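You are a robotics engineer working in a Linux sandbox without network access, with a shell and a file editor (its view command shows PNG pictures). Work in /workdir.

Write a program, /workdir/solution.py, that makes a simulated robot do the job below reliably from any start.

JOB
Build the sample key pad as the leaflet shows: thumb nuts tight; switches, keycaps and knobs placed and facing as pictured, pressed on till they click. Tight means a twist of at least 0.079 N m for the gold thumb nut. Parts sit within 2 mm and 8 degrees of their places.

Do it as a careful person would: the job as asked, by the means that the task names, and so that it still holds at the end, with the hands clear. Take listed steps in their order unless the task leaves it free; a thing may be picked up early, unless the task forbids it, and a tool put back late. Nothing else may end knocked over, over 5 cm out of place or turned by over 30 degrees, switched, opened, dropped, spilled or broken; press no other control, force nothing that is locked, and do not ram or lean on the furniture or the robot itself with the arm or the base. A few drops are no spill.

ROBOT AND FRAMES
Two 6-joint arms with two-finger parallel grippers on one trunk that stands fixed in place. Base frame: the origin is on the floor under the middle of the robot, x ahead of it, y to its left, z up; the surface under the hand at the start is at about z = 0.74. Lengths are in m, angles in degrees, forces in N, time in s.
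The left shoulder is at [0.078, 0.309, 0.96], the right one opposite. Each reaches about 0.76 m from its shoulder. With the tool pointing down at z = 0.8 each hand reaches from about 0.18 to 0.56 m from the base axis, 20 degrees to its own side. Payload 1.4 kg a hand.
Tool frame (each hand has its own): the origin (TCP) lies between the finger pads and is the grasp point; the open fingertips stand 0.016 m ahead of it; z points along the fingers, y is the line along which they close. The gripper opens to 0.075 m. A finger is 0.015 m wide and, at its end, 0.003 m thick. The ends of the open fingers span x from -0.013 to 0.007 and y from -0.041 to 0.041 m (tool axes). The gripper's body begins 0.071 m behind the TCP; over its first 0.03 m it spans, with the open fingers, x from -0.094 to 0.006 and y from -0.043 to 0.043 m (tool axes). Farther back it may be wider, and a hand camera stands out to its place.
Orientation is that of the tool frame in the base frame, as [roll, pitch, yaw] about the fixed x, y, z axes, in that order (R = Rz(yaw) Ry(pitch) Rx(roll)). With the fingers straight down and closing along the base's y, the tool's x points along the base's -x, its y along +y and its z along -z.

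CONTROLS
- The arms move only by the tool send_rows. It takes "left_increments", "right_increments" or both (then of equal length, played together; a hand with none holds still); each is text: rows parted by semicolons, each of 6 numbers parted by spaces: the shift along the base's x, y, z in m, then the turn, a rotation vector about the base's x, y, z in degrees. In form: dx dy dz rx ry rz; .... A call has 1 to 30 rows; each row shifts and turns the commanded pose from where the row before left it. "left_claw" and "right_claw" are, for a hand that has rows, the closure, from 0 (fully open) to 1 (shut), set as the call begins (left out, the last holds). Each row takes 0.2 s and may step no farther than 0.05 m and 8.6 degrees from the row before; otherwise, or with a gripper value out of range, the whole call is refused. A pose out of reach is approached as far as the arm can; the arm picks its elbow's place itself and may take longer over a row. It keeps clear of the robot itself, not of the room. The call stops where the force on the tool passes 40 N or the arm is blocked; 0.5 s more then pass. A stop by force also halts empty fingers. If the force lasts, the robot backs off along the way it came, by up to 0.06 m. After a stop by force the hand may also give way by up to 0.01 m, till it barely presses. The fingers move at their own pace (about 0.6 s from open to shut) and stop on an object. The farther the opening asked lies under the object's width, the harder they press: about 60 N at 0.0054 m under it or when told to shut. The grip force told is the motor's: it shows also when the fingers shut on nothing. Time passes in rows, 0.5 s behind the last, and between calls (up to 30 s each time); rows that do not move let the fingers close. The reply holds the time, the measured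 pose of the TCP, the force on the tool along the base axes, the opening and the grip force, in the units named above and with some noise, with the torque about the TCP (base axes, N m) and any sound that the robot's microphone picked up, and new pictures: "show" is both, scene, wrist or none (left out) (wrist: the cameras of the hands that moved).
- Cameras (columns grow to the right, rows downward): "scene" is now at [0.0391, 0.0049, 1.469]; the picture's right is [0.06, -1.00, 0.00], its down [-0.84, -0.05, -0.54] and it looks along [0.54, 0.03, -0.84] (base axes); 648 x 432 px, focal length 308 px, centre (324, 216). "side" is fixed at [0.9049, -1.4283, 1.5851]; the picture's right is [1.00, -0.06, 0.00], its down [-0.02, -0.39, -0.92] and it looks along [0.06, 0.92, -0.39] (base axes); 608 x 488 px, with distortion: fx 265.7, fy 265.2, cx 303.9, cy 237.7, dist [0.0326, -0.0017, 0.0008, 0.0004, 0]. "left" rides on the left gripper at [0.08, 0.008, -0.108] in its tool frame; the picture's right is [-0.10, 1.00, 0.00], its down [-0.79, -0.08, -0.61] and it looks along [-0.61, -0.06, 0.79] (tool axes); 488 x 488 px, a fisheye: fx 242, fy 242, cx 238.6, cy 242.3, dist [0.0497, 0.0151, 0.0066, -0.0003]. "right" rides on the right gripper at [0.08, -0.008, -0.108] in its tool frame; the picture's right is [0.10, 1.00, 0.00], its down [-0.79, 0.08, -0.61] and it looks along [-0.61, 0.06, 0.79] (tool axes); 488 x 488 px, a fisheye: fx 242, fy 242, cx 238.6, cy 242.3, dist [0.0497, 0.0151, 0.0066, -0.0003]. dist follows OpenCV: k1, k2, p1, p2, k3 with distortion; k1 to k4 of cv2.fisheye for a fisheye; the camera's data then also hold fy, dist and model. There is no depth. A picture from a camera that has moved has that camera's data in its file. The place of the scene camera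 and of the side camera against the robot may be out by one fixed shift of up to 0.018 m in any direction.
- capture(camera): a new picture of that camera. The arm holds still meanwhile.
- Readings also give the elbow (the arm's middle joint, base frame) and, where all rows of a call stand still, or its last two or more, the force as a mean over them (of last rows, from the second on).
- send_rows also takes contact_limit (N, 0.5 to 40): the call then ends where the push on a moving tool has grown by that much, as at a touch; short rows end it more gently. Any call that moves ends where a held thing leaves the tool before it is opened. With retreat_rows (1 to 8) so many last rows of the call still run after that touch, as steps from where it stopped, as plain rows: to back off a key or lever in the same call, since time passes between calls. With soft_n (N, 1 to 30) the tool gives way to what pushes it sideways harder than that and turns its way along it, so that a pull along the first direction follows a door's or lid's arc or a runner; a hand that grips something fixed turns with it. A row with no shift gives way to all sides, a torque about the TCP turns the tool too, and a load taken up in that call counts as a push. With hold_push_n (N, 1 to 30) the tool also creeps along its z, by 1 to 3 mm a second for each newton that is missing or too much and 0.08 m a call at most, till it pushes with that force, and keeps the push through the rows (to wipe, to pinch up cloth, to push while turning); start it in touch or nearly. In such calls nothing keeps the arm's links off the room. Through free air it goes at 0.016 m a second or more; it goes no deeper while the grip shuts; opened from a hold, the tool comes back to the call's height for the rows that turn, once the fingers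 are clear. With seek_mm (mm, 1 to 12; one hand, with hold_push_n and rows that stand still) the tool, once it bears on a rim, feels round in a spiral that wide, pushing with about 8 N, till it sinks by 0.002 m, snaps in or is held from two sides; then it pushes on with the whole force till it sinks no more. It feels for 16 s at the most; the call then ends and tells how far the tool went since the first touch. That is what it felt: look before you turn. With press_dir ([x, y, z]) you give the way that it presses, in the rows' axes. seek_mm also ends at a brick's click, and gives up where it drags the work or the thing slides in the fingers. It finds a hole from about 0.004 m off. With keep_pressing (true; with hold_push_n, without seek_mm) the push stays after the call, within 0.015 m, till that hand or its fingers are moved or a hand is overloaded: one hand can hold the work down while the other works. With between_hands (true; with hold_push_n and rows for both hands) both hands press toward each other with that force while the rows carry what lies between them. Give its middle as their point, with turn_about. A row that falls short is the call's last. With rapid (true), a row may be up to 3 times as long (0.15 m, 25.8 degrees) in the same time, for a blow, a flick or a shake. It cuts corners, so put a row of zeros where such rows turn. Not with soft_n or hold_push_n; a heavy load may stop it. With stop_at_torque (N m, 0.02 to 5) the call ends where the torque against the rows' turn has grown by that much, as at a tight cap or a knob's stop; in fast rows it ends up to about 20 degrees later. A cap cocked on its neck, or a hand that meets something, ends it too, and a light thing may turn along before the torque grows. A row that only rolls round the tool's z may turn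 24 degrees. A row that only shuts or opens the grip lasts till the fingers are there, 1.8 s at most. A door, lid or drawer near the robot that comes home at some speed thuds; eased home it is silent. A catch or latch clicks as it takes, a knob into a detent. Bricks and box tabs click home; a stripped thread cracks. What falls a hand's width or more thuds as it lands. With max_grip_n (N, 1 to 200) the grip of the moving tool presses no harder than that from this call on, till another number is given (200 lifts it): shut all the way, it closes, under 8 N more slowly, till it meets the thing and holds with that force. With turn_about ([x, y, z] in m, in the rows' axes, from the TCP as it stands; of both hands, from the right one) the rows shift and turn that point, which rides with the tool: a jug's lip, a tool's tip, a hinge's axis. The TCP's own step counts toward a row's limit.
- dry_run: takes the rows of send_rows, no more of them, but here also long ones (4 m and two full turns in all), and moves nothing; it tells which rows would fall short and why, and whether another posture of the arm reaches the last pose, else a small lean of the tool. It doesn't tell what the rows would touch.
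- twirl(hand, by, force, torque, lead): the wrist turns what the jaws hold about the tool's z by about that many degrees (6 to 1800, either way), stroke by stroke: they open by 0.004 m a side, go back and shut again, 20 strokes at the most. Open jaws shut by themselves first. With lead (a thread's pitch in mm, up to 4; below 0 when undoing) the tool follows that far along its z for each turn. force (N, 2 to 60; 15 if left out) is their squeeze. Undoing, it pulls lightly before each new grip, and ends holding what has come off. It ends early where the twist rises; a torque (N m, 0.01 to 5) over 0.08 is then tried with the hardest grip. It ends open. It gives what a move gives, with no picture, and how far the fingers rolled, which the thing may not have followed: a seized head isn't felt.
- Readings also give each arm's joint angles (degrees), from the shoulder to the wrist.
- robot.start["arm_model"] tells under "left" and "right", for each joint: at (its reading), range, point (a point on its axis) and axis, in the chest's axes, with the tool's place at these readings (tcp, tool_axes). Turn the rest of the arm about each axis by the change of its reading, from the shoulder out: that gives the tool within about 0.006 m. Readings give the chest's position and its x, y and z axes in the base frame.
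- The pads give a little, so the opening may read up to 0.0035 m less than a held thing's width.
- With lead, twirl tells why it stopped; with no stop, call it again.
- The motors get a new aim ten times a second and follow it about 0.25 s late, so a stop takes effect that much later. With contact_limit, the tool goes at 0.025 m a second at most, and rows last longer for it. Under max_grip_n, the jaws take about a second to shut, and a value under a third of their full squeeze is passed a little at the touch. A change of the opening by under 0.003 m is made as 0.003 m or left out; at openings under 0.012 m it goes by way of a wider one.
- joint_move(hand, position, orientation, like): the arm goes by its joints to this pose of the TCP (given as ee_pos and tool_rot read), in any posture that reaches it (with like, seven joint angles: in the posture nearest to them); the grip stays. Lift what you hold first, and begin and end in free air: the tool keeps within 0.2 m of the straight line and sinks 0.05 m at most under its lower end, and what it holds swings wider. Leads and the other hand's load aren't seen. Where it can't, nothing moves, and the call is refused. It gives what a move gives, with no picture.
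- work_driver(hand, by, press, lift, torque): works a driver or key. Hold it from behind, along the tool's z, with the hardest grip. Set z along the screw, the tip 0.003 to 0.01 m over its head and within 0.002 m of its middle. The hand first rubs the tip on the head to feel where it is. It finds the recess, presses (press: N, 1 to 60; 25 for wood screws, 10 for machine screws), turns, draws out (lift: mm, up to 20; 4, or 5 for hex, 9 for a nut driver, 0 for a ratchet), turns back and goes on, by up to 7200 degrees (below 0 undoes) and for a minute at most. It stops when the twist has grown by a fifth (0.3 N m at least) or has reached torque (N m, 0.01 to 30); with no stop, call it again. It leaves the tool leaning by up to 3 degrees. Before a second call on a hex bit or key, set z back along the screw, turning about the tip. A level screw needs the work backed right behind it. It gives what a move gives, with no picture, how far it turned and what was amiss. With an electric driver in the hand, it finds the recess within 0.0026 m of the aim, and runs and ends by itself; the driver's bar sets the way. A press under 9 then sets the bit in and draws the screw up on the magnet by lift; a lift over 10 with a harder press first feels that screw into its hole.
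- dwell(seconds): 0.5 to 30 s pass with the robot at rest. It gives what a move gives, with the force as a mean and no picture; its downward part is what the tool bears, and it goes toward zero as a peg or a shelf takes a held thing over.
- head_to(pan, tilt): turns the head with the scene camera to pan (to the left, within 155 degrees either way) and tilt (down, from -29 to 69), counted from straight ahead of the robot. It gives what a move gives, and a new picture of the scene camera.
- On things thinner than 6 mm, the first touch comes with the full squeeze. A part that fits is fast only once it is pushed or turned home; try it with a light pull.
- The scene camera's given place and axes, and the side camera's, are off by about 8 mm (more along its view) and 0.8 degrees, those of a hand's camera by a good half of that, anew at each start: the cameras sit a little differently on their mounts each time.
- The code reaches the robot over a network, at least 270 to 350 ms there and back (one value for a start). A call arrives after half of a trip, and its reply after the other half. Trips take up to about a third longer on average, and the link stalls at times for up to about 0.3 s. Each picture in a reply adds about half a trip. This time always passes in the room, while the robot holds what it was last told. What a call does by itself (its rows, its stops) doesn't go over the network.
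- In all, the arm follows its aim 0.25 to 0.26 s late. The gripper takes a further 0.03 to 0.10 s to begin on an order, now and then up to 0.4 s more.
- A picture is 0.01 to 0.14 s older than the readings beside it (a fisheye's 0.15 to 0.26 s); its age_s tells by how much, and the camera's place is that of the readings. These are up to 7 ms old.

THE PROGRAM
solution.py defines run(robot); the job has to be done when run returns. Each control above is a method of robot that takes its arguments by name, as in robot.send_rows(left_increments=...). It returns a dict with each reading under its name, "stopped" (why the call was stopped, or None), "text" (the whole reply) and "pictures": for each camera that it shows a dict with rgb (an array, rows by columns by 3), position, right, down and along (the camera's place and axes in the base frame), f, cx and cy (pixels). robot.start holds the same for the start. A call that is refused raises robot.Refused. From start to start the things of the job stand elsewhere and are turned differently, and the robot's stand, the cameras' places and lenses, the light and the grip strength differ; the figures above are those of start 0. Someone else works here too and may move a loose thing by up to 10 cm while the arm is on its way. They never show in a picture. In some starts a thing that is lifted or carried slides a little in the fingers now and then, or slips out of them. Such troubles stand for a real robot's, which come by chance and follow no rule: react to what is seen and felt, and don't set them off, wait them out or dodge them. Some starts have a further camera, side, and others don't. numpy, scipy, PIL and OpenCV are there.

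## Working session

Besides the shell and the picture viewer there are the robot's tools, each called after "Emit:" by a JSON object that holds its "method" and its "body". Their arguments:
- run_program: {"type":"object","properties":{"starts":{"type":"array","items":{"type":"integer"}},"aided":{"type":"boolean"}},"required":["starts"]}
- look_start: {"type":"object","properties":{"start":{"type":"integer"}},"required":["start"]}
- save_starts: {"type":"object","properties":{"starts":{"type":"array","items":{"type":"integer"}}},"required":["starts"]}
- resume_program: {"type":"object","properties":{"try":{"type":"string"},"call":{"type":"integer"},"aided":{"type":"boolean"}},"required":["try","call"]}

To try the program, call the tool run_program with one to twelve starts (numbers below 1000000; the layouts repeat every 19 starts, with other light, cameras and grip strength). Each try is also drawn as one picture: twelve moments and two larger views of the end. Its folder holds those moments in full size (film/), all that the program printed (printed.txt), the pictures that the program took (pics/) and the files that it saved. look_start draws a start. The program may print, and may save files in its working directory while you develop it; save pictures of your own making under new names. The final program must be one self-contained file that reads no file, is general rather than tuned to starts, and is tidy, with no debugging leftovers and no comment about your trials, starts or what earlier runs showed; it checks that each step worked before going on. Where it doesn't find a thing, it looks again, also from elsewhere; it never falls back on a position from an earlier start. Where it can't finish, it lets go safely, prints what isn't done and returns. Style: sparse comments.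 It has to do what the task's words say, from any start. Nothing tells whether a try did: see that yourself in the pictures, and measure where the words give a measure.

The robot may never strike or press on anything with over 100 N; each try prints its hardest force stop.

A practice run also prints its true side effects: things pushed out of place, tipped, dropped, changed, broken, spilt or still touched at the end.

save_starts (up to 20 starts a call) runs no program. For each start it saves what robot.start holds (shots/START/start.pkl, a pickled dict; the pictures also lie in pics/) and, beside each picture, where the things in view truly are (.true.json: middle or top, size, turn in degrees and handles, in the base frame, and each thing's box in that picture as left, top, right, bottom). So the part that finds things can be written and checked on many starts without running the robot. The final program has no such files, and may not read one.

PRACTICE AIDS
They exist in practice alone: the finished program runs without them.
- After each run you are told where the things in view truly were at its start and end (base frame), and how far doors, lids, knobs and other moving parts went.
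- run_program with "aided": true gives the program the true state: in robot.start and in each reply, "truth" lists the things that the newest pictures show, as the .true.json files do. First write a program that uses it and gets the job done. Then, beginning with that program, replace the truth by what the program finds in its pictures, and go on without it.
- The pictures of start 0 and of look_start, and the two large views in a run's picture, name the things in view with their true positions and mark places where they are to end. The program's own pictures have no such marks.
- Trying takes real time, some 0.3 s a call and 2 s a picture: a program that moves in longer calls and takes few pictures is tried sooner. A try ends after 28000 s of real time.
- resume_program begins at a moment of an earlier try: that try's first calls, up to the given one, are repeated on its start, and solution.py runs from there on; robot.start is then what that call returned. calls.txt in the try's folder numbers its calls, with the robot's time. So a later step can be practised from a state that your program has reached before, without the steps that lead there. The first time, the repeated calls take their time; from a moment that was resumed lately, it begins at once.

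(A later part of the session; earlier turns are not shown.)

```bash
cd /workdir; wc -l src/*.py; cat src/i_job.py
```

```text
   91 src/a_geo.py
  180 src/b_shapes.py
  154 src/c_view.py
  289 src/d_arm.py
   62 src/e_world.py
  133 src/f_plan.py
  195 src/f_things.py
  294 src/g_bench.py
  218 src/h_hands.py
  345 src/i_job.py
    8 src/z_run.py
 1969 total


# ---------------------------------------------------------------- building the key pad

# In mm: the heights on the base at which a part sits home and at which it meets the rim of its place,
# how far off it is set on that rim to feel its height, and how near it has to be to go in.
Mate = namedtuple('Mate', 'home rim aside play')
MATES = dict(board=Mate(RAILS, STUD_TOP, 0, .9), plate=Mate(RAILS + BOARD_THICK, STUD_TOP, 0, .9),
             nut=Mate(PLATE_TOP, STUD_TOP, 4.5, .9), switch=Mate(18.6, PLATE_TOP, 4, .9),
             cap=Mate(30, 33.3, 5, 1.2), knob=Mate(24.6, 36, 5.5, .8))
SWING, STROKES = 104, 11
TIGHT, WRIST_FRICTION = .079, .065  # N m


class Hole:
    """Where a hole may still be, as a cloud of guesses of its shift and turn, thinned out by each miss."""

    def __init__(self, play, lever):
        self.scale = np.array([1, 1, np.radians(lever)]) / play
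        self.guesses = np.random.default_rng(0).standard_t(5, (500, 3)) * [.9, .8, .5 if lever > 20 else 0]
        self.guesses[0], self.weights = 0, np.ones(500)

    def near(self, offsets):
        return np.exp(-.5 * (((self.guesses - offsets[..., None, :]) * self.scale) ** 2).sum(-1))

    def likeliest(self):
        return self.guesses[np.argmax(self.near(self.guesses) @ self.weights)]

    def not_at(self, where):
        self.weights *= 1 - .85 * self.near(where)


class Job(Handler):
    def __init__(self, robot):
        super().__init__(robot)
        self.home = None
        self.steps = [('base', None, 0), ('board', None, 0), ('plate', None, 0)] + \
            [('nut', 'gold', x) for x in STUDS] + [('switch', c, x) for c, x in zip(SWITCHES, KEYS)] + \
            [('cap', c, x) for c, x in zip(CAPS, KEYS)] + [('knob', 'silver', x) for x in SHAFTS]

    def build(self):
        while self.steps:
            for attempt in range(8):
                try:
                    self.recover()
                    for arm in self.arms[len(self.ready):1 if self.home is None and attempt < 3 else 2]:
                        self.get_bearings(arm)
                    self.step(*self.steps[0])
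                    break
                except Exception as trouble:
                    self.report(trouble)
            else:
                return
            self.steps.pop(0)

    def report(self, trouble):
        print('Trouble:', trouble)

    def step(self, kind, colour, x):
        if kind == 'base':
            return self.place_base()
        if self.base.T is None or not close(self.home, self.base.T, 25, 15):
            self.place_base()
        seat = pose([x * MM, 0, MATES[kind].home * MM])
        spare = [t for t in self.long + self.small if (t.kind, t.colour) == (kind, colour) and t.seat is None]
        thing = min(spare, key=lambda t: 9 if t.T is None else apart(t.place, carry(self.base.T, seat[:3, 3])))
        arm, seat = self.fetch(thing, self.goal_finder(thing, seat))
        if thing.long:
            self.thread(arm, seat)
        elif kind == 'nut':
            self.screw_on(arm, seat)
        else:
            self.press_on(arm, seat)
        self.check(arm, thing, seat)

    def site(self):
        """The best place for the base within reach of both hands, and the things that lie in its way."""
        self.heights()
        room, things, best = room_map(self.tops > 0), self.lying_about(self.base), []
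        for x, y, yaw in product(np.arange(.315, .37, .01), np.arange(-.05, .065, .01), range(-20, 21, 5)):
            T = pose([x, y, TABLE], rz(yaw - 90))
            outline = carry(T, self.base.outline)
            blockers = [t for t in things if apart(t.place, (x, y)) < .25
                        and (np.abs(carry(inv(T) @ t.T, t.outline)[:, :2]) < [.109, .041]).all(1).any()]
            cost = 700 * np.hypot(1.5 * (x - .32), y) + .8 * abs(yaw) + sum(100 if t.long else 30 for t in blockers)
            if outline[:, 0].min() > .282:
                best.append((cost + 2e4 * max(0, .012 - room[cells(outline)].min()), T, blockers))
        return min(best, key=lambda b: b[0])[1:]

    def place_base(self):
        if self.base.T is None:
            self.search(self.base)
        views = None
        for _ in range(14):
            site, blockers = self.site()
            self.reserved = footprint(carry(site, self.base.corners), .02)
            if blockers:
                self.fetch(min(blockers, key=lambda t: not t.long))
            elif views is None:
                points = carry(site, [[-.045, 0, 0], [.045, 0, 0]])
                views = [v for p, swing in zip(points, (-40, 40)) for v in self.look(self.spotter(p), p, swing, 0, .21)]
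                self.census(views, self.reserved)
            else:
                break
        else:
            raise Stuck('cannot clear a place for the base')

        def goal_for(arm, G):
            return next((T for T in (site, site @ pose(R=rz(180)))
                         if all(arm.reaches(lifted(T @ G, dz)) is not None for dz in (0, .03))), None)
        self.put(*self.fetch(self.base, goal_for))
        if apart(self.base.place, site[:3, 3]) > .015:
            raise Stuck('the base is not where it was put')
        self.home = self.base.T

    def goal_finder(self, thing, seat):
        """A function that gives the seat, turned if the part allows, to which an arm can bring it with a grip."""
        seats, known = [seat @ pose(R=rz(a)) for a in range(0, 360, max(thing.symmetry, 15))], {}

        def suits(arm, S):
            P = self.base.T @ S
            if thing.kind == 'nut':
                bearing = arm.bearing(P[:3, 3])
                if abs(wrap(yaw_of(P) + 180 - bearing - SWING)) > 7.6:
                    return False
                poses = [pose(P[:3, 3], facing(bearing + a)) for a in np.linspace(-SWING, SWING, 9)]
            elif thing.long or abs(S[0, 1]) < .1:
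                poses = [P]
            else:
                return False
            key = arm, tuple(P.round(2).ravel())
            if key not in known:
                known[key] = all(arm.reaches(T, 4) is not None for T in poses + [lifted(P, .03)]) and \
                    (not thing.long or self.beside(arm, P, 4))
            return known[key]

        def goal_for(arm, G):
            if G[2, 2] > -(.8 if thing.long else .99):
                return None
            return next((S for S in seats if suits(arm, S @ G)), None)
        return goal_for

    def beside(self, arm, P, margin):
        """Tool poses within reach, raised and to either side of P, from which a long part does not hide the base."""
        poses = [pose(self.base.T[:3, :3] @ [0, y, .026]) @ P for y in (-.045, .045)]
        return [T for T in poses if arm.reaches(T, margin) is not None]

    def see_pad(self, view, blockers, prior=None):
        """A fit of the base with all that is on it, or None."""
        T, sigma = (upright(self.base.T), spread(3, .3, 1.5, 1.5)) if prior is None else (prior, spread(1, .2, .7, .05))
        sigma[3] /= 6  # so narrow a thing shows little of its roll
        fit = view.locate(self.base.shape, inv(view.eye) @ T, sigma, view.hand + blockers)
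        return fit if fit.quality > .42 else None

    def sight(self, arm, seat, height=None):
        """Where the seat is, from a picture that also shows the part in the hand, whose height over it may be known."""
        kind = arm.held.kind
        for _ in range(4):
            view = arm.snap()
            blockers = self.see_held(view)
            fit = self.see_pad(view, blockers)
            if fit:
                last, self.base.T = self.base.T, view.eye @ fit.T
                if close(last, self.base.T, 4, 2):
                    break
        else:
            self.search(self.base, self.base.place)
            raise Stuck('the base has been moved')
        if height is not None:
            above = (inv(self.base.T @ seat) @ arm.tool() @ arm.hold)[2, 3] - height * MM
            ray = carry(self.base.T, seat[:3, 3]) - view.eye[:3, 3]
            felt = pose(ray / ray[2] * above) @ self.base.T
            fit = self.see_pad(view, blockers, felt) or Fit(inv(view.eye) @ felt)
        layer = dict(nut=self.base, knob=self.board).get(kind, self.plate)
        T = fit.T
        if self.plate.seat is not None:
            at = np.eye(4) if layer is self.base else layer.seat
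            others = [s for t in self.long + self.small if t is not layer and t.seat is not None
                      for s in moved(t.shape.solids, T @ t.seat)]
            fit = view.refine(SHAPES[layer.kind], T @ at, T @ at, spread(.5, .02, .3, .02), view.hand + blockers + others)
            T = fit.T @ inv(at) if fit.quality > .4 else T
        return view.eye @ T @ seat

    def run_up(self, arm, T):
        """Tool poses that bring the part down to T rolling, so that the sideways joints come to rest alike each time."""
        roll = turn(rz(arm.bearing(T[:3, 3]))[:, 0] * np.radians(2))
        return pose(T[:3, 3] + .005 * UP, roll @ T[:3, :3]) @ inv(arm.hold), T @ inv(arm.hold)

    def peck(self, arm, target, shift, rim, depth=11):
        """Come down on the target, shifted (mm, mm, degrees). Returns how far off it the part stops, and how high."""
        T = target @ pose([shift[0] * MM, shift[1] * MM, rim * MM], rz(shift[2]))
        P, now = T @ inv(arm.hold), arm.tool()
        arm.go(lifted(now, max(0, P[2, 3] + .006 - now[2, 3])), *self.run_up(arm, lifted(T, .004)),
               lifted(P, -depth * MM), step=.0035)
        if arm.dropped() and not arm.clicked:
            raise Stuck('the %s slipped out' % arm.held.name)
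        return self.landing(arm, target)

    def landing(self, arm, target):
        d = offset(target, arm.tool() @ arm.hold)
        return np.r_[d[:2] / MM, np.degrees(d[5])], d[2] / MM

    def thread(self, arm, seat):
        """Lower the board or the plate over both studs."""
        mate = MATES[arm.held.kind]
        rim, hole, bias = mate.rim - mate.home, Hole(mate.play, STUDS[1]), np.zeros(3)
        for attempt in range(16):
            if attempt % 8 == 0:
                P = self.base.T @ seat @ inv(arm.hold)
                sides = self.beside(arm, P, 1) or [lifted(P, .026)]
                side = min(sides, key=lambda T: T[:3, 0] @ T[:3, 3]) @ arm.hold
                arm.go(lifted(arm.tool(), .015 * bool(attempt)), step=.008)
                self.travel(arm, lifted(side, .005) @ inv(arm.hold))
                arm.go(*self.run_up(arm, side), step=.0035)
                target = self.sight(arm, seat)
                arm.go(target @ pose([0, 0, (rim + 12) * MM]) @ inv(arm.hold), step=.01)
            aim = hole.likeliest()
            landed, height = self.peck(arm, target, aim + bias, rim, 7)
            if height < rim - 2.5:
                arm.go(lifted(arm.tool(), -(min(height, 9) + 8) * MM), step=.004)
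                self.see_held(arm.snap())
                if np.abs(carry(inv(target) @ arm.tool() @ arm.hold, np.outer(STUDS, [MM, 0, 0]))[:, 2]).max() < .005:
                    return self.let_go(arm)
            hole.not_at(landed)
            bias += .5 * (aim - landed).clip(-2, 2)
        raise Stuck('the %s does not go over the studs' % arm.held.name)

    def entries(self, arm, seat):
        """Feel for the seat with a small part. Yields the seat's pose each time that the part has sunk in or clicked."""
        mate = MATES[arm.held.kind]
        rim, hole, bias = mate.rim - mate.home, Hole(mate.play, 0), np.zeros(3)
        self.travel(arm, self.base.T @ seat @ pose([0, 0, (rim + 14) * MM]) @ inv(arm.hold))
        target, level = self.sight(arm, seat), False
        aside = inv(seat)[:3, :3] @ [0, mate.aside, 0]
        for attempt in range(20):
            aim = hole.likeliest() if level else aside
            landed, height = self.peck(arm, target, aim + bias, rim)
            if arm.clicked or level and height < rim - 1.3:
                yield target
                level = False
                continue
            bias[:2] += (.5 if level else .3) * (aim - landed)[:2].clip(-2, 2)
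            target = self.sight(arm, seat, height if level and height < rim + 1.2 else rim)
            landed = self.landing(arm, target)[0] * [1, 1, 0]
            if level:
                hole.not_at(landed)
            level = attempt % 8 < 7 and (level or np.hypot(*landed[:2]) > 2.5)
        raise Stuck('the %s does not go in' % arm.held.name)

    def bear_down(self, arm, point, forces):
        for force in forces:
            if not arm.clicked:
                arm.press(point, force)
                if arm.stopped:
                    break

    def press_on(self, arm, seat):
        """Press the part in with the grip and, if the fingertips meet the plate before it clicks, from above."""
        thing, mate = arm.held, MATES[arm.held.kind]
        for target in self.entries(arm, seat):
            self.bear_down(arm, target[:3, 3], (10, 18, 24))
            if arm.clicked:
                break
            arm.press(target[:3, 3], 5)
            height = self.landing(arm, target)[1]
            if height < mate.rim - mate.home - 1.5 and \
                    np.hypot(*self.landing(arm, self.sight(arm, seat, height))[0][:2]) < 2:
                break
        R, top = arm.tool()[:3, :3], carry(arm.tool() @ arm.hold, thing.corners[:, 2].max() * UP)
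        self.let_go(arm)
        for _ in range(3):
            if not arm.clicked:
                P = pose(top - R @ TIP, R)
                arm.go(lifted(P, .014), step=.008)
                arm.jaws(0)
                arm.go(lifted(P, -.007), step=.0035)
                self.bear_down(arm, top, (18, 24, 29, 33))
                arm.go(lifted(P, .018), step=.008)

    def screw_on(self, arm, seat):
        nut = arm.held
        for _ in self.entries(arm, seat):
            start = arm.tool()
            axis = (start @ arm.hold)[:3, 3]
            lead = wrap(yaw_of(start) + 180 - arm.bearing(axis))
            first, last = min(0, SWING - lead), -SWING - lead
            arm.spin(start, axis, 0, last, 3, 8)
            height = arm.tool()[2, 3]
            arm.go(lifted(arm.tool(), .007), step=.004)
            if arm.tool()[2, 3] - height < .0035:
                break
            self.travel(arm, lifted(start, .015))
        arm.send([arm.solve(pose(axis, rz(last)) @ pose(-axis) @ start, arm.q)] * 2)
        arm.held = None
        for stroke in range(1, 2 * STROKES):
            arm.spin(start, axis, last, first, 0, 20, 2, claw=nut.opening + .002, rapid=True)
            turned = self.tighten(arm, start, axis, first) if stroke >= STROKES else first
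            if turned is None:
                arm.held = nut
                return self.let_go(arm)
            arm.spin(start, axis, turned, last, 0, 16, 5, claw=0, max_grip_n=8, rapid=True)
            if arm.stopped or arm.width < .009:
                break
        arm.held = nut
        raise Stuck('the nut does not draw tight')

    def tighten(self, arm, start, axis, angle):
        """Turn the nut a little at a time with a hard grip. Returns None once it is tight, else the angle reached."""
        arm.jaws(0)
        twists = [0]
        for _ in range(10):
            arm.spin(start, axis, angle, angle - 4, 0, 2)
            angle -= 4
            twists.append(abs(arm.command[5] - arm.q[5]) * STIFFNESS[5] - WRIST_FRICTION)
            if np.mean(twists[-2:]) > 2.5 * TIGHT:
                return None
        return None if np.mean(sorted(twists)[-2:]) > 2 * TIGHT else angle

    def check(self, arm, thing, seat):
        """See that the thing sits on its seat, unless that was heard or felt. From then on it is part of the base."""
        whole = Shape().add(self.base.shape).add(thing.shape, seat)
        for attempt in range(3):
            if thing.kind == 'nut' or arm.clicked:
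                break
            view = next(iter(self.look(arm, self.base.place, 70 * (-1) ** attempt, 0, .2)), None) if attempt else None
            view = view or arm.snap()
            T = inv(view.eye) @ upright(self.base.T)
            T = view.locate(whole, T, spread(2, .3, 1, 1.5), view.hand).T @ seat
            sigma = spread(2, 2) if thing.long else spread(1, 2, 3, 1)
            fit = view.locate(thing.shape, T, sigma, view.hand + moved(self.base.shape.solids, T @ inv(seat)))
            if fit.quality > (.5 if thing.long else .35) and close(T, fit.T, 3.5, 2.5 if thing.long else 9):
                break
        else:
            if thing.long:
                thing.rests(view.eye @ fit.T)
            raise Stuck('the %s does not sit right' % thing.name)
        thing.seat, self.base.shape = seat, whole

    def finish(self):
        """Leave nothing in the hands, and the hands clear."""
        for tidy in (self.recover, lambda: [self.park(arm) for arm in self.arms]):
            try:
                tidy()
            except Exception as trouble:
                self.report(trouble)
```

```bash
cd /workdir; cat src/a_geo.py src/d_arm.py src/h_hands.py
```

```text
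from collections import namedtuple
from functools import lru_cache
from itertools import islice, product

import cv2
import numpy as np
from scipy.spatial.transform import Rotation

MM = 1e-3
UP = np.array([0., 0., 1.])
TABLE = 0.74


def turn(w):
    t = np.sqrt(np.dot(w, w))
    if t < 1e-12:
        return np.eye(3)
    K = np.array([[0, -w[2], w[1]], [w[2], 0, -w[0]], [-w[1], w[0], 0]]) / t
    return np.eye(3) + np.sin(t) * K + (1 - np.cos(t)) * K @ K


def rotvec(R):
    return Rotation.from_matrix(R).as_rotvec()


def rx(deg):
    return turn([np.radians(deg), 0, 0])


def ry(deg):
    return turn([0, np.radians(deg), 0])


def rz(deg):
    return turn([0, 0, np.radians(deg)])


def pose(p=(0, 0, 0), R=np.eye(3)):
    T = np.eye(4)
    T[:3, :3], T[:3, 3] = R, p
    return T


def inv(T):
    return pose(-T[:3, :3].T @ T[:3, 3], T[:3, :3].T)


def carry(T, X):
    return np.asarray(X) @ T[:3, :3].T + T[:3, 3]


def nudge(T, d):
    """T moved by d = (shift, rotation vector) in its own axes."""
    return T @ pose(d[:3], turn(d[3:]))


def offset(A, B):
    """The d for which nudge(A, d) is B."""
    D = inv(A) @ B
    return np.r_[D[:3, 3], rotvec(D[:3, :3])]


def unit(v):
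    v = np.asarray(v, float)
    return v / np.maximum(np.linalg.norm(v, axis=-1, keepdims=True), 1e-12)


def yaw_of(T):
    return np.degrees(np.arctan2(T[1, 0], T[0, 0]))


def tilt_of(T):
    return np.degrees(np.arccos(np.clip(T[2, 2], -1, 1)))


def wrap(degrees):
    return (degrees + 180) % 360 - 180


def lifted(T, dz):
    return pose(dz * UP) @ T


def close(A, B, mm, degrees):
    d = offset(A, B)
    return np.linalg.norm(d[:3]) < mm * MM and np.linalg.norm(d[3:]) < np.radians(degrees)


def apart(a, b):
    """The distance of two points as seen from above."""
    return np.hypot(a[0] - b[0], a[1] - b[1])


# ---------------------------------------------------------------- arms

JOINTS = [0, 1, 3, 4, 5, 6]
DOWN = np.diag([-1., 1., -1.])
TIP = np.array([2, 0, 16]) * MM
OPEN = 0.075
BODY = np.array([[-44, 0, -165], [76, 0, -117], [-94, 45, -70], [-94, -45, -70], [0, 70, -70], [0, -70, -70]]) * MM
CAL_SIGMA = np.r_[np.radians([1.5, 1.5, 2, 4, 2, 2.5]), np.radians([3, 3, 5]), [3 * MM] * 3, np.radians([.5] * 3)]
LAG = np.radians([.2, .6, .33, .15, .37, .33])
STIFFNESS = np.array([80., 80, 80, 10, 10, 10])


def facing(heading, pitch=0, roll=0):
    """Fingers down, the camera behind them as seen along the heading; pitch swings them forward."""
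    return rz(heading) @ ry(-pitch) @ rx(roll) @ DOWN


class Stuck(Exception):
    """A step did not work out."""


class Arm:
    """Joint angles are as read; tool and camera poses are the true ones, by the calibration."""

    def __init__(self, robot, side):
        self.robot, self.side, self.sign = robot, side, 1 if side == 'left' else -1
        start = robot.start
        model, chest = start['arm_model'][side], np.array(start['chest position'])
        self.home, self.limits = np.radians(model['at'])[JOINTS], np.radians(model['range'])[JOINTS]
        self.pivots, self.axes = np.array(model['point'])[JOINTS] + chest, unit(np.array(model['axis'])[JOINTS])
        self.flange = pose(model['tcp'] + chest, Rotation.from_matrix(np.transpose(model['tool_axes'])).as_matrix())
        self.stopped = self.clicked = False
        self.read(start)
        self.mount = inv(self.chain(self.q)[0]) @ View(start['pictures'][side]).told
        self.grip = inv(self.mount)
        self.cal = np.zeros(15)
        self.held = self.hold = self.taken = None
        self.believe(self.q)

    def chain(self, q):
        R, t, pivots, axes = np.eye(3), np.zeros(3), np.zeros((6, 3)), np.zeros((6, 3))
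        for j in range(6):
            pivots[j], axes[j] = R @ self.pivots[j] + t, R @ self.axes[j]
            R = R @ turn(self.axes[j] * (q[j] - self.home[j]))
            t = pivots[j] - R @ self.pivots[j]
        return pose(t, R) @ self.flange, pivots, axes

    def levers(self, q):
        """How gravity loads the shoulder, the elbow and the wrist."""
        T, pivots, axes = self.chain(q)
        return np.cross(axes[1:4], carry(T, [-.03, 0, -.1]) - pivots[1:4])[:, 2] + [.3, .2, 0]

    def bent(self, q, levers=None):
        return q + self.cal[:6] + np.r_[0, self.cal[6:9] * (self.levers(q) if levers is None else levers), 0, 0]

    def camera(self, q):
        return nudge(self.chain(self.bent(q))[0] @ self.mount, self.cal[9:])

    def tool(self, q=None):
        return self.camera(self.q if q is None else q) @ self.grip

    def nominal(self, T, q):
        """Joint angles near q that put the uncalibrated tool at T, or None."""
        q = q.copy()
        for _ in range(25):
            now, pivots, axes = self.chain(q)
            error = np.r_[T[:3, 3] - now[:3, 3], rotvec(T[:3, :3] @ now[:3, :3].T)]
            if np.abs(error).max() < 1e-6:
                return q
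            J = np.vstack([np.cross(axes, now[:3, 3] - pivots).T, axes.T])
            step = np.linalg.solve(J.T @ J + 1e-7 * np.eye(6), J.T @ error)
            q += step * min(1, .5 / np.abs(step).max())
            q[2] = max(q[2], np.radians(16))
        return None

    def solve(self, T, seed=None):
        """Joint angles that put the true tool at T, or None."""
        goal = T @ inv(nudge(self.mount, self.cal[9:]) @ self.grip)
        if seed is None:
            wrist = carry(goal, BODY[0]) - self.pivots[0]
            heading = np.arctan2(wrist[1], wrist[0])
            local = turn(-heading * UP) @ goal[:3, :3]
            roll = np.arctan2(local[1, 0], local[1, 1])
            seed = np.r_[-self.sign * heading, np.radians([40, 70, 55, 90]), self.sign * -roll]
        bent = self.nominal(goal, seed)
        if bent is None:
            return None
        q = bent - self.cal[:6]
        for _ in range(2):
            q = q + bent - self.bent(q)
        return q

    def slack(self, q):
        """Degrees to the nearest joint limit or to the stretched elbow."""
        return np.degrees(min((q - self.limits[:, 0]).min(), (self.limits[:, 1] - q).min(), q[2] - np.radians(18)))

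    def may_reach(self, T):
        """Whether the hand at T is clear of the bench and the stand, and not plainly too far off or turned too far."""
        body = carry(T, BODY)
        wrist = body[0] - self.pivots[0]
        at_stand = (body[:, 0] < np.where(BODY[:, 0] > 0, .219, .195)) & (body[:, 2] < .9)
        return body[:, 2].min() > TABLE + .021 and not at_stand.any() and \
            np.hypot(*wrist[:2]) < .615 and unit(wrist[:2]) @ unit(T[1::-1, 1] * [1, -1]) > -.8

    def reaches(self, T, margin=5):
        """The joint angles for T if it is safely within reach."""
        q = self.solve(T) if self.may_reach(T) else None
        return q if q is not None and self.slack(q) > margin else None

    def read(self, reply):
        self.reply, name = reply, self.side + '_'
        q = np.radians(reply[name + 'joint angles'])[JOINTS]
        T, pivots, axes = self.chain(q)
        R = Rotation.from_euler('xyz', reply[name + 'tool_rot'], degrees=True).as_matrix()
        J = np.vstack([np.cross(axes, T[:3, 3] - pivots).T * 15, axes.T, np.eye(6)])
        error = np.r_[(reply[name + 'ee_pos'] - T[:3, 3]) * 15, rotvec(R @ T[:3, :3].T), np.zeros(6)]
        self.q = q + np.linalg.lstsq(J, error, rcond=None)[0]
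        self.width, self.force = reply[name + 'width'], np.array(reply[name + 'ft_force'])
        self.listen(reply)

    def listen(self, reply):
        """A push fit snaps as it goes home and pops as it comes off."""
        text = reply.get('text', '')
        if 'snap' in text or 'pop' in text:
            self.clicked = text.rfind('snap') > text.rfind('pop')

    def send(self, commands, claw=None, **options):
        """Play joint-space commands as rows."""
        rows, pace = [], 3 if options.get('rapid') else 1
        for q in commands:
            T = self.chain(q)[0]
            while True:
                step = np.r_[(T - self.aim)[:3, 3], np.degrees(rotvec(T[:3, :3] @ self.aim[:3, :3].T))]
                n = int(max(np.linalg.norm(step[:3]) / .048, np.linalg.norm(step[3:]) / 8.4) / pace) + 1
                step = np.r_[(step[:3] / n).round(4), (step[3:] / n).round(2)]  # the robot keeps no more digits
                self.aim = pose(self.aim[:3, 3] + step[:3], turn(np.radians(step[3:])) @ self.aim[:3, :3])
                rows.append(' '.join('%.4f' % v for v in step))
                if n == 1:
                    break
        self.command = commands[-1].copy()
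        if claw is not None:
            options[self.side + '_claw'] = float(np.clip(1 - claw / OPEN, 0, 1))
        for k in range(0, len(rows), 30):
            options[self.side + '_increments'] = ';'.join(rows[k:k + 30])
            self.read(self.robot.send_rows(**options))
            self.stopped = bool(self.reply['stopped']) or 'out of reach' in self.reply['text']
            if self.stopped:
                return self.resync()

    def believe(self, command):
        self.command, self.aim = command.copy(), self.chain(command)[0]

    def resync(self):
        """A stop leaves the commanded pose unknown: command the present one outright."""
        q, T = self.q, self.chain(self.q)[0]
        angles = Rotation.from_matrix(T[:3, :3]).as_euler('xyz', degrees=True)
        try:
            self.read(self.robot.joint_move(hand=self.side, position=T[:3, 3].round(4).tolist(),
                                            orientation=angles.round(2).tolist(),
                                            like=np.degrees(np.insert(q, 2, 0)).round(1).tolist()))
        except self.robot.Refused:
            pass
        self.believe(q)

    def path(self, q, T, step):
        """Joint angles on a way from q to T that does not dip under the straight line; fast ones ease in and out."""
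        goal = self.solve(T)
        if goal is None or self.slack(goal) < 0:
            raise Stuck('the %s arm cannot reach there' % self.side)
        now, far = self.tool(q), np.degrees(np.abs(goal - q).max())
        d = offset(now, T)
        fast = step > .01
        n = int((1 + .3 * fast) * max(np.linalg.norm(d[:3]) / step, far / 7)) + 1 + fast
        shares, way = np.arange(1, n) / n, []
        for s in (1 - np.cos(np.pi * shares)) / 2 if fast else shares:
            between = q + s * (goal - q)
            S = nudge(now, s * d) if far < 25 else self.tool(between)
            S[2, 3] = max(S[2, 3], now[2, 3] + s * (T[2, 3] - now[2, 3]))
            better = self.solve(S, between)
            way.append(between if better is None or self.slack(better) < 0 else better)
        return way + [goal]

    def lead(self, way):
        """Commands that run ahead of the way by what friction holds each joint back."""
        commands, last, play = [], self.q, np.zeros(6)
        for q in way:
            play = np.clip(play + (q - last) / np.radians(.25), -1, 1)
            commands.append(q + play * LAG)
            if self.held and self.held.spec.weight:
                commands[-1] -= self.load(q, carry(self.tool(q), self.hold[:3, 3]), self.held.spec.weight)
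            last = q
        return commands

    def go(self, *poses, step=.04, **options):
        way = [self.q]
        for T in poses:
            way += self.path(way[-1], T, step)
        commands = self.lead(way[1:])
        self.send(commands + commands[-1:], **options)
        if self.stopped:
            raise Stuck('the %s arm was stopped on its way' % self.side)
        if step > .01 and np.abs(self.q - way[-1]).max() > np.radians(1.5):
            self.read(self.robot.dwell(seconds=.5))

    def load(self, q, point, force):
        """What to add to the command q for the soft joints to push down at the point with this force."""
        _, pivots, axes = self.chain(self.bent(q))
        return np.cross(axes, point - pivots)[:, 2] * -force / STIFFNESS

    def press(self, point, force):
        """Bear down from where the hand stands."""
        dq = self.load(self.q, point, force)
        goal = self.q + dq + LAG * [0, 1, 1, 0, 0, 0] * np.sign(dq)
        self.send([self.command + s * (goal - self.command) for s in (.25, .5, .75, 1, 1, 1)])

    def spin(self, start, axis, first, last, push, step, wait=0, **options):
        """Turn the tool, which stood at start, about the upright through axis, pushing down."""
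        way = [self.q]
        for angle in np.linspace(first, last, int(abs(last - first) / step) + 2)[1:]:
            q = self.solve(pose(axis, rz(angle)) @ pose(-axis) @ start, way[-1])
            if q is None or self.slack(q) < 0:
                raise Stuck('the %s wrist cannot turn there' % self.side)
            way.append(q)
        commands = [c + self.load(c, axis, push) for c in self.lead(way[1:])]
        self.send([self.q] * wait + commands, **options)

    def bearing(self, point):
        return np.degrees(np.arctan2(*(point[:2] - self.pivots[0, :2])[::-1]))

    def viewpoint(self, point, swing, lean=0, height=.23):
        """A pose within reach that has the point in the clear part of the picture, or None."""
        bearing = self.bearing(point)
        for more in range(0, 50, 5):
            R = rz(bearing) @ ry(-lean - more) @ facing(swing * self.sign)
            sight = R @ unit([-.17, 0, 1])
            T = pose(point + sight * height / sight[2] - R @ self.mount[:3, 3], R)
            if self.reaches(T) is not None:
                return T
        return None

    def above(self, T, height):
        """T raised to the height, and drawn in toward the shoulder as far as need be."""
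        S = lifted(T, max(0, height - T[2, 3]))
        inward = unit((self.pivots[0] - T[:3, 3]) * [1, 1, 0])
        for k in range(12):
            if self.reaches(pose(k * .01 * inward) @ S, 2) is not None:
                return pose(k * .01 * inward) @ S
        return S

    def jaws(self, width, force=200):
        self.send([self.q] * 2, claw=width, max_grip_n=force)

    def dropped(self):
        return self.held is not None and self.width < (self.held.spec.width - 4.5) * MM

    def snap(self):
        reply = self.robot.capture(camera=self.side)
        self.listen(reply)
        view = View(reply['pictures'][self.side])
        view.arm, view.q = self, self.q
        view.hand = moved(hand_shape(self.width).solids, self.grip)
        return view

    def steady_snap(self):
        """A picture taken once the hand has stopped swaying and nothing in sight moves."""
        view = self.snap()
        for _ in range(5):
            last, view = view, self.snap()
            a, b = (cv2.GaussianBlur(v.rgb.mean(2, np.float32), (0, 0), 1.2) for v in (last, view))
            if np.percentile(np.abs(a / a.mean() - b / b.mean()), 99.8) < .3:
                break
        return view

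    def find_fingers(self, views):
        """Where the open fingers are in the camera's frame."""
        shape, sigma = hand_shape(self.width, edges=True), spread(4, .05)
        tips = Shape().add(shape)
        keep = shape.points[:, 2] > 13 * MM
        for name in ('points', 'along', 'face1', 'face2', 'smooth'):
            setattr(tips, name, np.repeat(getattr(shape, name)[keep], 2, 0))
        tips.solids = []
        shape.add(tips)
        fits = sorted((v.locate(shape, inv(self.mount), sigma, [], 6) for v in views), key=lambda f: -f.quality)
        good = [offset(inv(self.mount), f.T) for f in fits if f.quality > fits[0].quality - .1]
        self.grip = nudge(inv(self.mount), np.median(good, 0))
        for view in views:
            view.hand = moved(hand_shape(self.width).solids, self.grip)


# ---------------------------------------------------------------- picking up and putting down

ANCHORS = np.array([[.36, .24], [.36, -.24], [.41, 0], [.45, .15], [.45, -.15], [.3, .38], [.3, -.38]])
FEEL = .007  # how far from its believed height the fingertips feel for the bench
SPOTS = GRID[40:200:4, 40:-40:4].reshape(-1, 2)


def room_map(blocked):
    """The distance of each cell from the nearest blocked one."""
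    return cv2.distanceTransform((~blocked).astype(np.uint8), cv2.DIST_L2, 3) * CELL


def fingertip(T, width):
    """The height of the lowest corner of the open fingers."""
    return carry(T, list(product((-.0053, .0065), (-width / 2, width / 2), [TIP[2]])))[:, 2].min()


def rights(arm, G):
    """True if a tipped part in this grip can be stood up without the hand meeting the bench, else None."""
    return carry(G, BODY)[:, 2].min() > 0 or None


class Handler(Bench):
    """Gets things into a hand, by way of a free spot on the bench where one grip will not do."""

    def __init__(self, robot):
        super().__init__(robot)
        self.reserved = np.zeros(GRID.shape[:2], bool)

    def clash_meter(self, thing):
        """A function that tells how badly the hand, opened for the thing, runs into others at a pose."""
        tops, points = self.heights(thing), hand_points(thing.opening)
        maps = [(TABLE + cv2.dilate(tops, disc(margin)), weight) for margin, weight in ((.002, 6), (.006, 1))]

        def clash(P):
            X = carry(P, points)
            return sum(weight * max(0, (tops[cells(X)] - X[:, 2]).max() / MM) for tops, weight in maps)
        return clash

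    def holds(self, thing, T, clash, goal_for=None):
        """(cost, arm, grip) for each way to grip the thing at T, or only those that suit a goal."""
        for (cost, G), arm in product(thing.grips(T), self.ready):
            P = T @ G
            if goal_for and goal_for(arm, G) is None:
                continue
            q = arm.reaches(P)
            if q is not None and arm.reaches(lifted(P, .028), 2) is not None:
                missed = sum(close(P, M, 8, 10) for M in thing.missed)
                cost += clash(P) + .5 * max(0, 25 - arm.slack(q)) + 1.5 * max(0, 50 - np.degrees(q[2]))
                if cost < 250:
                    yield cost + 60 * missed, arm, G

    def landings(self, thing, tilt):
        """Free places on the bench for the thing with this tilt, turned every way."""
        room = room_map((self.heights(thing) > 0) | self.reserved)
        for yaw in range(0, 360, 15 if thing.long else 30):
            T = thing.lying(TABLE * UP, rz(yaw) @ ry(tilt))
            free = room[cells(SPOTS[:, None] + carry(T, thing.outline)[:, :2])].min(1)
            merits = np.minimum(free, .03) - .12 * np.linalg.norm(SPOTS - ANCHORS[:, None], axis=2)
            for k in set(np.where(free > .008, merits, -9).argmax(1)):
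                if free[k] > .008:
                    yield (.03 - min(free[k], .03)) / MM, pose([*SPOTS[k], 0]) @ T

    def staging(self, thing, holds, clash, goal_for=None):
        """(arm, grip, place) to put the thing where a grip suits the goal, or at least to stand it up further."""
        now = holds[0][1].tool() @ holds[0][1].hold if thing.T is None else thing.T
        tilt = tilt_of(now) if not thing.long and tilt_of(now) > 30 else 0
        stages = list(product([r for r in thing.spec.rests if r < max(tilt - 40, 1)], (0, 12, 22) if tilt else [0]))
        for rest, lean in stages + ([(thing.rest(tilt), 0)] if tilt > 60 else []):
            best, later = (np.inf,), {}
            landings = list(self.landings(thing, rest + lean))
            for (cost, arm, G), (k, (tight, T)) in product(holds[:40], enumerate(landings)):
                P = T @ thing.squared(G)
                cost += tight + 60 * apart(T[:3, 3], now[:3, 3])
                if cost + later.get(k, 0) > best[0] - 3 or not arm.may_reach(P):
                    continue
                cost += clash(P)
                if cost > best[0] - 3 or arm.reaches(P, 8) is None or arm.reaches(lifted(P, .025)) is None:
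                    continue
                then = rights if rest else None if tilt else goal_for
                if then and k not in later:
                    there = thing.lying(carry(T, thing.middle) * [1, 1, 0] + TABLE * UP, T[:3, :3] @ ry(-lean))
                    later[k] = min((h[0] for h in islice(self.holds(thing, there, clash, then), 4)), default=np.inf)
                best = min(best, (cost + later.get(k, 0), arm, G, T), key=lambda b: b[0])
            if best[0] < np.inf:
                return best
        return np.inf, None, None, None

    def plan(self, thing, goal_for):
        """(arm, grip, place on the way or None) for the thing's next move."""
        clash = self.clash_meter(thing)
        holds = sorted(self.holds(thing, thing.T, clash), key=lambda h: h[0])
        direct = next((h for h in holds if goal_for and not thing.tipped and goal_for(*h[1:]) is not None), (np.inf,))
        if holds and direct[0] > holds[0][0] + 40:
            staged = self.staging(thing, holds, clash, goal_for)
            if staged[0] + 30 < direct[0]:
                return staged[1:]
        if direct[0] == np.inf:
            thing.T, thing.missed = None, []
            raise Stuck('no hand can get at the ' + thing.name)
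        return direct[1], direct[2], None

    def fetch(self, thing, goal_for=None):
        """Get the thing into a hand so that goal_for(arm, grip) has a goal for it. Without that, only move it aside."""
        for _ in range(12):
            if thing.T is None:
                self.search(thing)
            arm, G, landing = self.plan(thing, goal_for)
            goal = goal_for(arm, G) if landing is None else None
            if self.pick(arm, thing, G):
                if landing is None:
                    return arm, goal
                self.put(arm, landing)
                if goal_for is None:
                    return arm, landing
        raise Stuck('cannot get hold of the ' + thing.name)

    def pick(self, arm, thing, G):
        """Returns whether the thing is in the hand; if not, where it lies has been seen anew."""
        planned = thing.T
        opening = thing.opening + .006 * (not close(G, thing.squared(G), 9, 5))
        self.travel(arm, thing.raised(planned @ G, .026), opening)
        if not self.confirm(arm, thing):
            thing.decoys += [thing.place] * any(apart(thing.place, M[:3, 3]) < .01 for M in thing.missed)
            thing.missed.append(thing.T)
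            self.search(thing, thing.place)
            return False
        if not close(planned, thing.T, 8, 8):
            return False
        aim, floor = np.zeros(3), TABLE if thing.long else None
        for attempt in range(6):
            P = thing.T @ G
            sink = 0 if floor else fingertip(P, opening) - TABLE + FEEL
            arm.go(thing.raised(P, .012), pose(aim) @ lifted(P, -sink), step=.004)
            if not floor and fingertip(arm.tool(), opening) < TABLE + FEEL:
                floor = fingertip(arm.tool(), opening)
                thing.T = lifted(thing.T, floor - TABLE)
            view = arm.snap()
            fit = self.see(view, thing, spread(3, .3, 2, .4) if sink else spread(1.5, .3, 2, .7))
            if fit.quality < .3:
                break
            thing.T = thing.seen(view, fit, floor or TABLE)
            miss = carry(thing.T @ G, TIP) - carry(arm.tool(), TIP)
            if floor and np.abs(miss / MM / [2.5, 2.5, 1.4]).max() < 1 + .1 * attempt:
                if self.grip(arm, thing, G):
                    return True
                break
            aim += .4 * (carry(P, TIP) - carry(arm.tool(), TIP)).clip(-.003, .003) * [1, 1, not sink]
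        thing.missed.append(P)
        arm.jaws(opening)
        arm.go(thing.raised(P, .026), step=.008)
        return False

    def grip(self, arm, thing, G):
        """Shut the fingers, which centre and square the thing, and lift it."""
        error = offset(np.eye(4), inv(arm.tool()) @ thing.T @ G) * [1, 0, 1, 0, 1, 0]
        arm.jaws(0)
        if not -3.5 < arm.width / MM - thing.spec.width < 1.5:
            return False
        self.heights()
        away = thing.raised(arm.tool(), .022)
        arm.held, arm.clicked, thing.T = thing, False, None
        arm.hold = arm.taken = nudge(np.eye(4), error) @ inv(thing.squared(G))
        arm.go(away, step=.008)
        self.see_held(arm.snap())
        return True

    def see_held(self, view):
        """See how the thing sits in the fingers now. Returns its solids in the camera's frame."""
        arm, thing = view.arm, view.arm.held
        if arm.dropped():
            raise Stuck('the %s slipped out' % thing.name)
        tilt = 3 if thing.spec.period == 90 else .3  # the fingers hide what would tell the tilt of a round part
        sigmas = (spread(1.5, 1.5), spread(4, 6)) if thing.long else \
            (spread(1.2, tilt / 4, 1.5, .4), spread(2.5, tilt, 3, 1))
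        fit, slid = (view.locate(thing.shape, arm.grip @ arm.taken, sigma, view.hand) for sigma in sigmas)
        if slid.quality > max(fit.quality + .1, .33) and slid.count > .8 * fit.count:
            arm.hold = arm.taken = thing.aligned(inv(arm.grip) @ slid.T, arm.hold)
        elif fit.quality > .33:
            arm.hold = thing.aligned(inv(arm.grip) @ fit.T, arm.hold)
        return moved(thing.shape.solids, arm.grip @ arm.hold)

    def let_go(self, arm):
        thing, arm.held = arm.held, None
        arm.send([arm.q] * 2)
        arm.jaws(thing.opening)
        arm.go(lifted(arm.tool(), .026), step=.008)

    def put(self, arm, T):
        thing = arm.held
        self.travel(arm, lifted(T @ inv(arm.hold), .018))
        self.see_held(arm.snap())
        arm.go(lifted(T @ inv(arm.hold), .008), lifted(T @ inv(arm.hold), -.005), step=.004)
        there = arm.tool() @ arm.hold
        if there[2, 3] - T[2, 3] > .006:
            self.tops[footprint(carry(T, thing.corners), .004)] = .02
            raise Stuck('something is in the way of the ' + thing.name)
        self.let_go(arm)
        thing.rests(thing.lying(carry(there, thing.middle) * [1, 1, 0] + TABLE * UP,
                                rz(yaw_of(there @ pose(R=rz(90))) - 90) @ ry(thing.rest(tilt_of(T)))))
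        if not self.confirm(arm, thing):
            self.search(thing, thing.place)

    def recover(self):
        """After a mishap: put down what a hand still holds, and find what it has lost."""
        for arm in self.arms:
            thing = arm.held
            if arm.dropped():
                arm.held = None
                self.search(thing, carry(arm.tool(), TIP) * [1, 1, 0] + TABLE * UP)
            elif thing:
                arm.go(arm.above(arm.tool(), arm.tool()[2, 3] + .02), step=.008)
                landing = self.staging(thing, [(0, arm, inv(arm.hold))], self.clash_meter(thing))[3]
                if landing is None:
                    raise Stuck('no room to put down the ' + thing.name)
                self.put(arm, landing)
```

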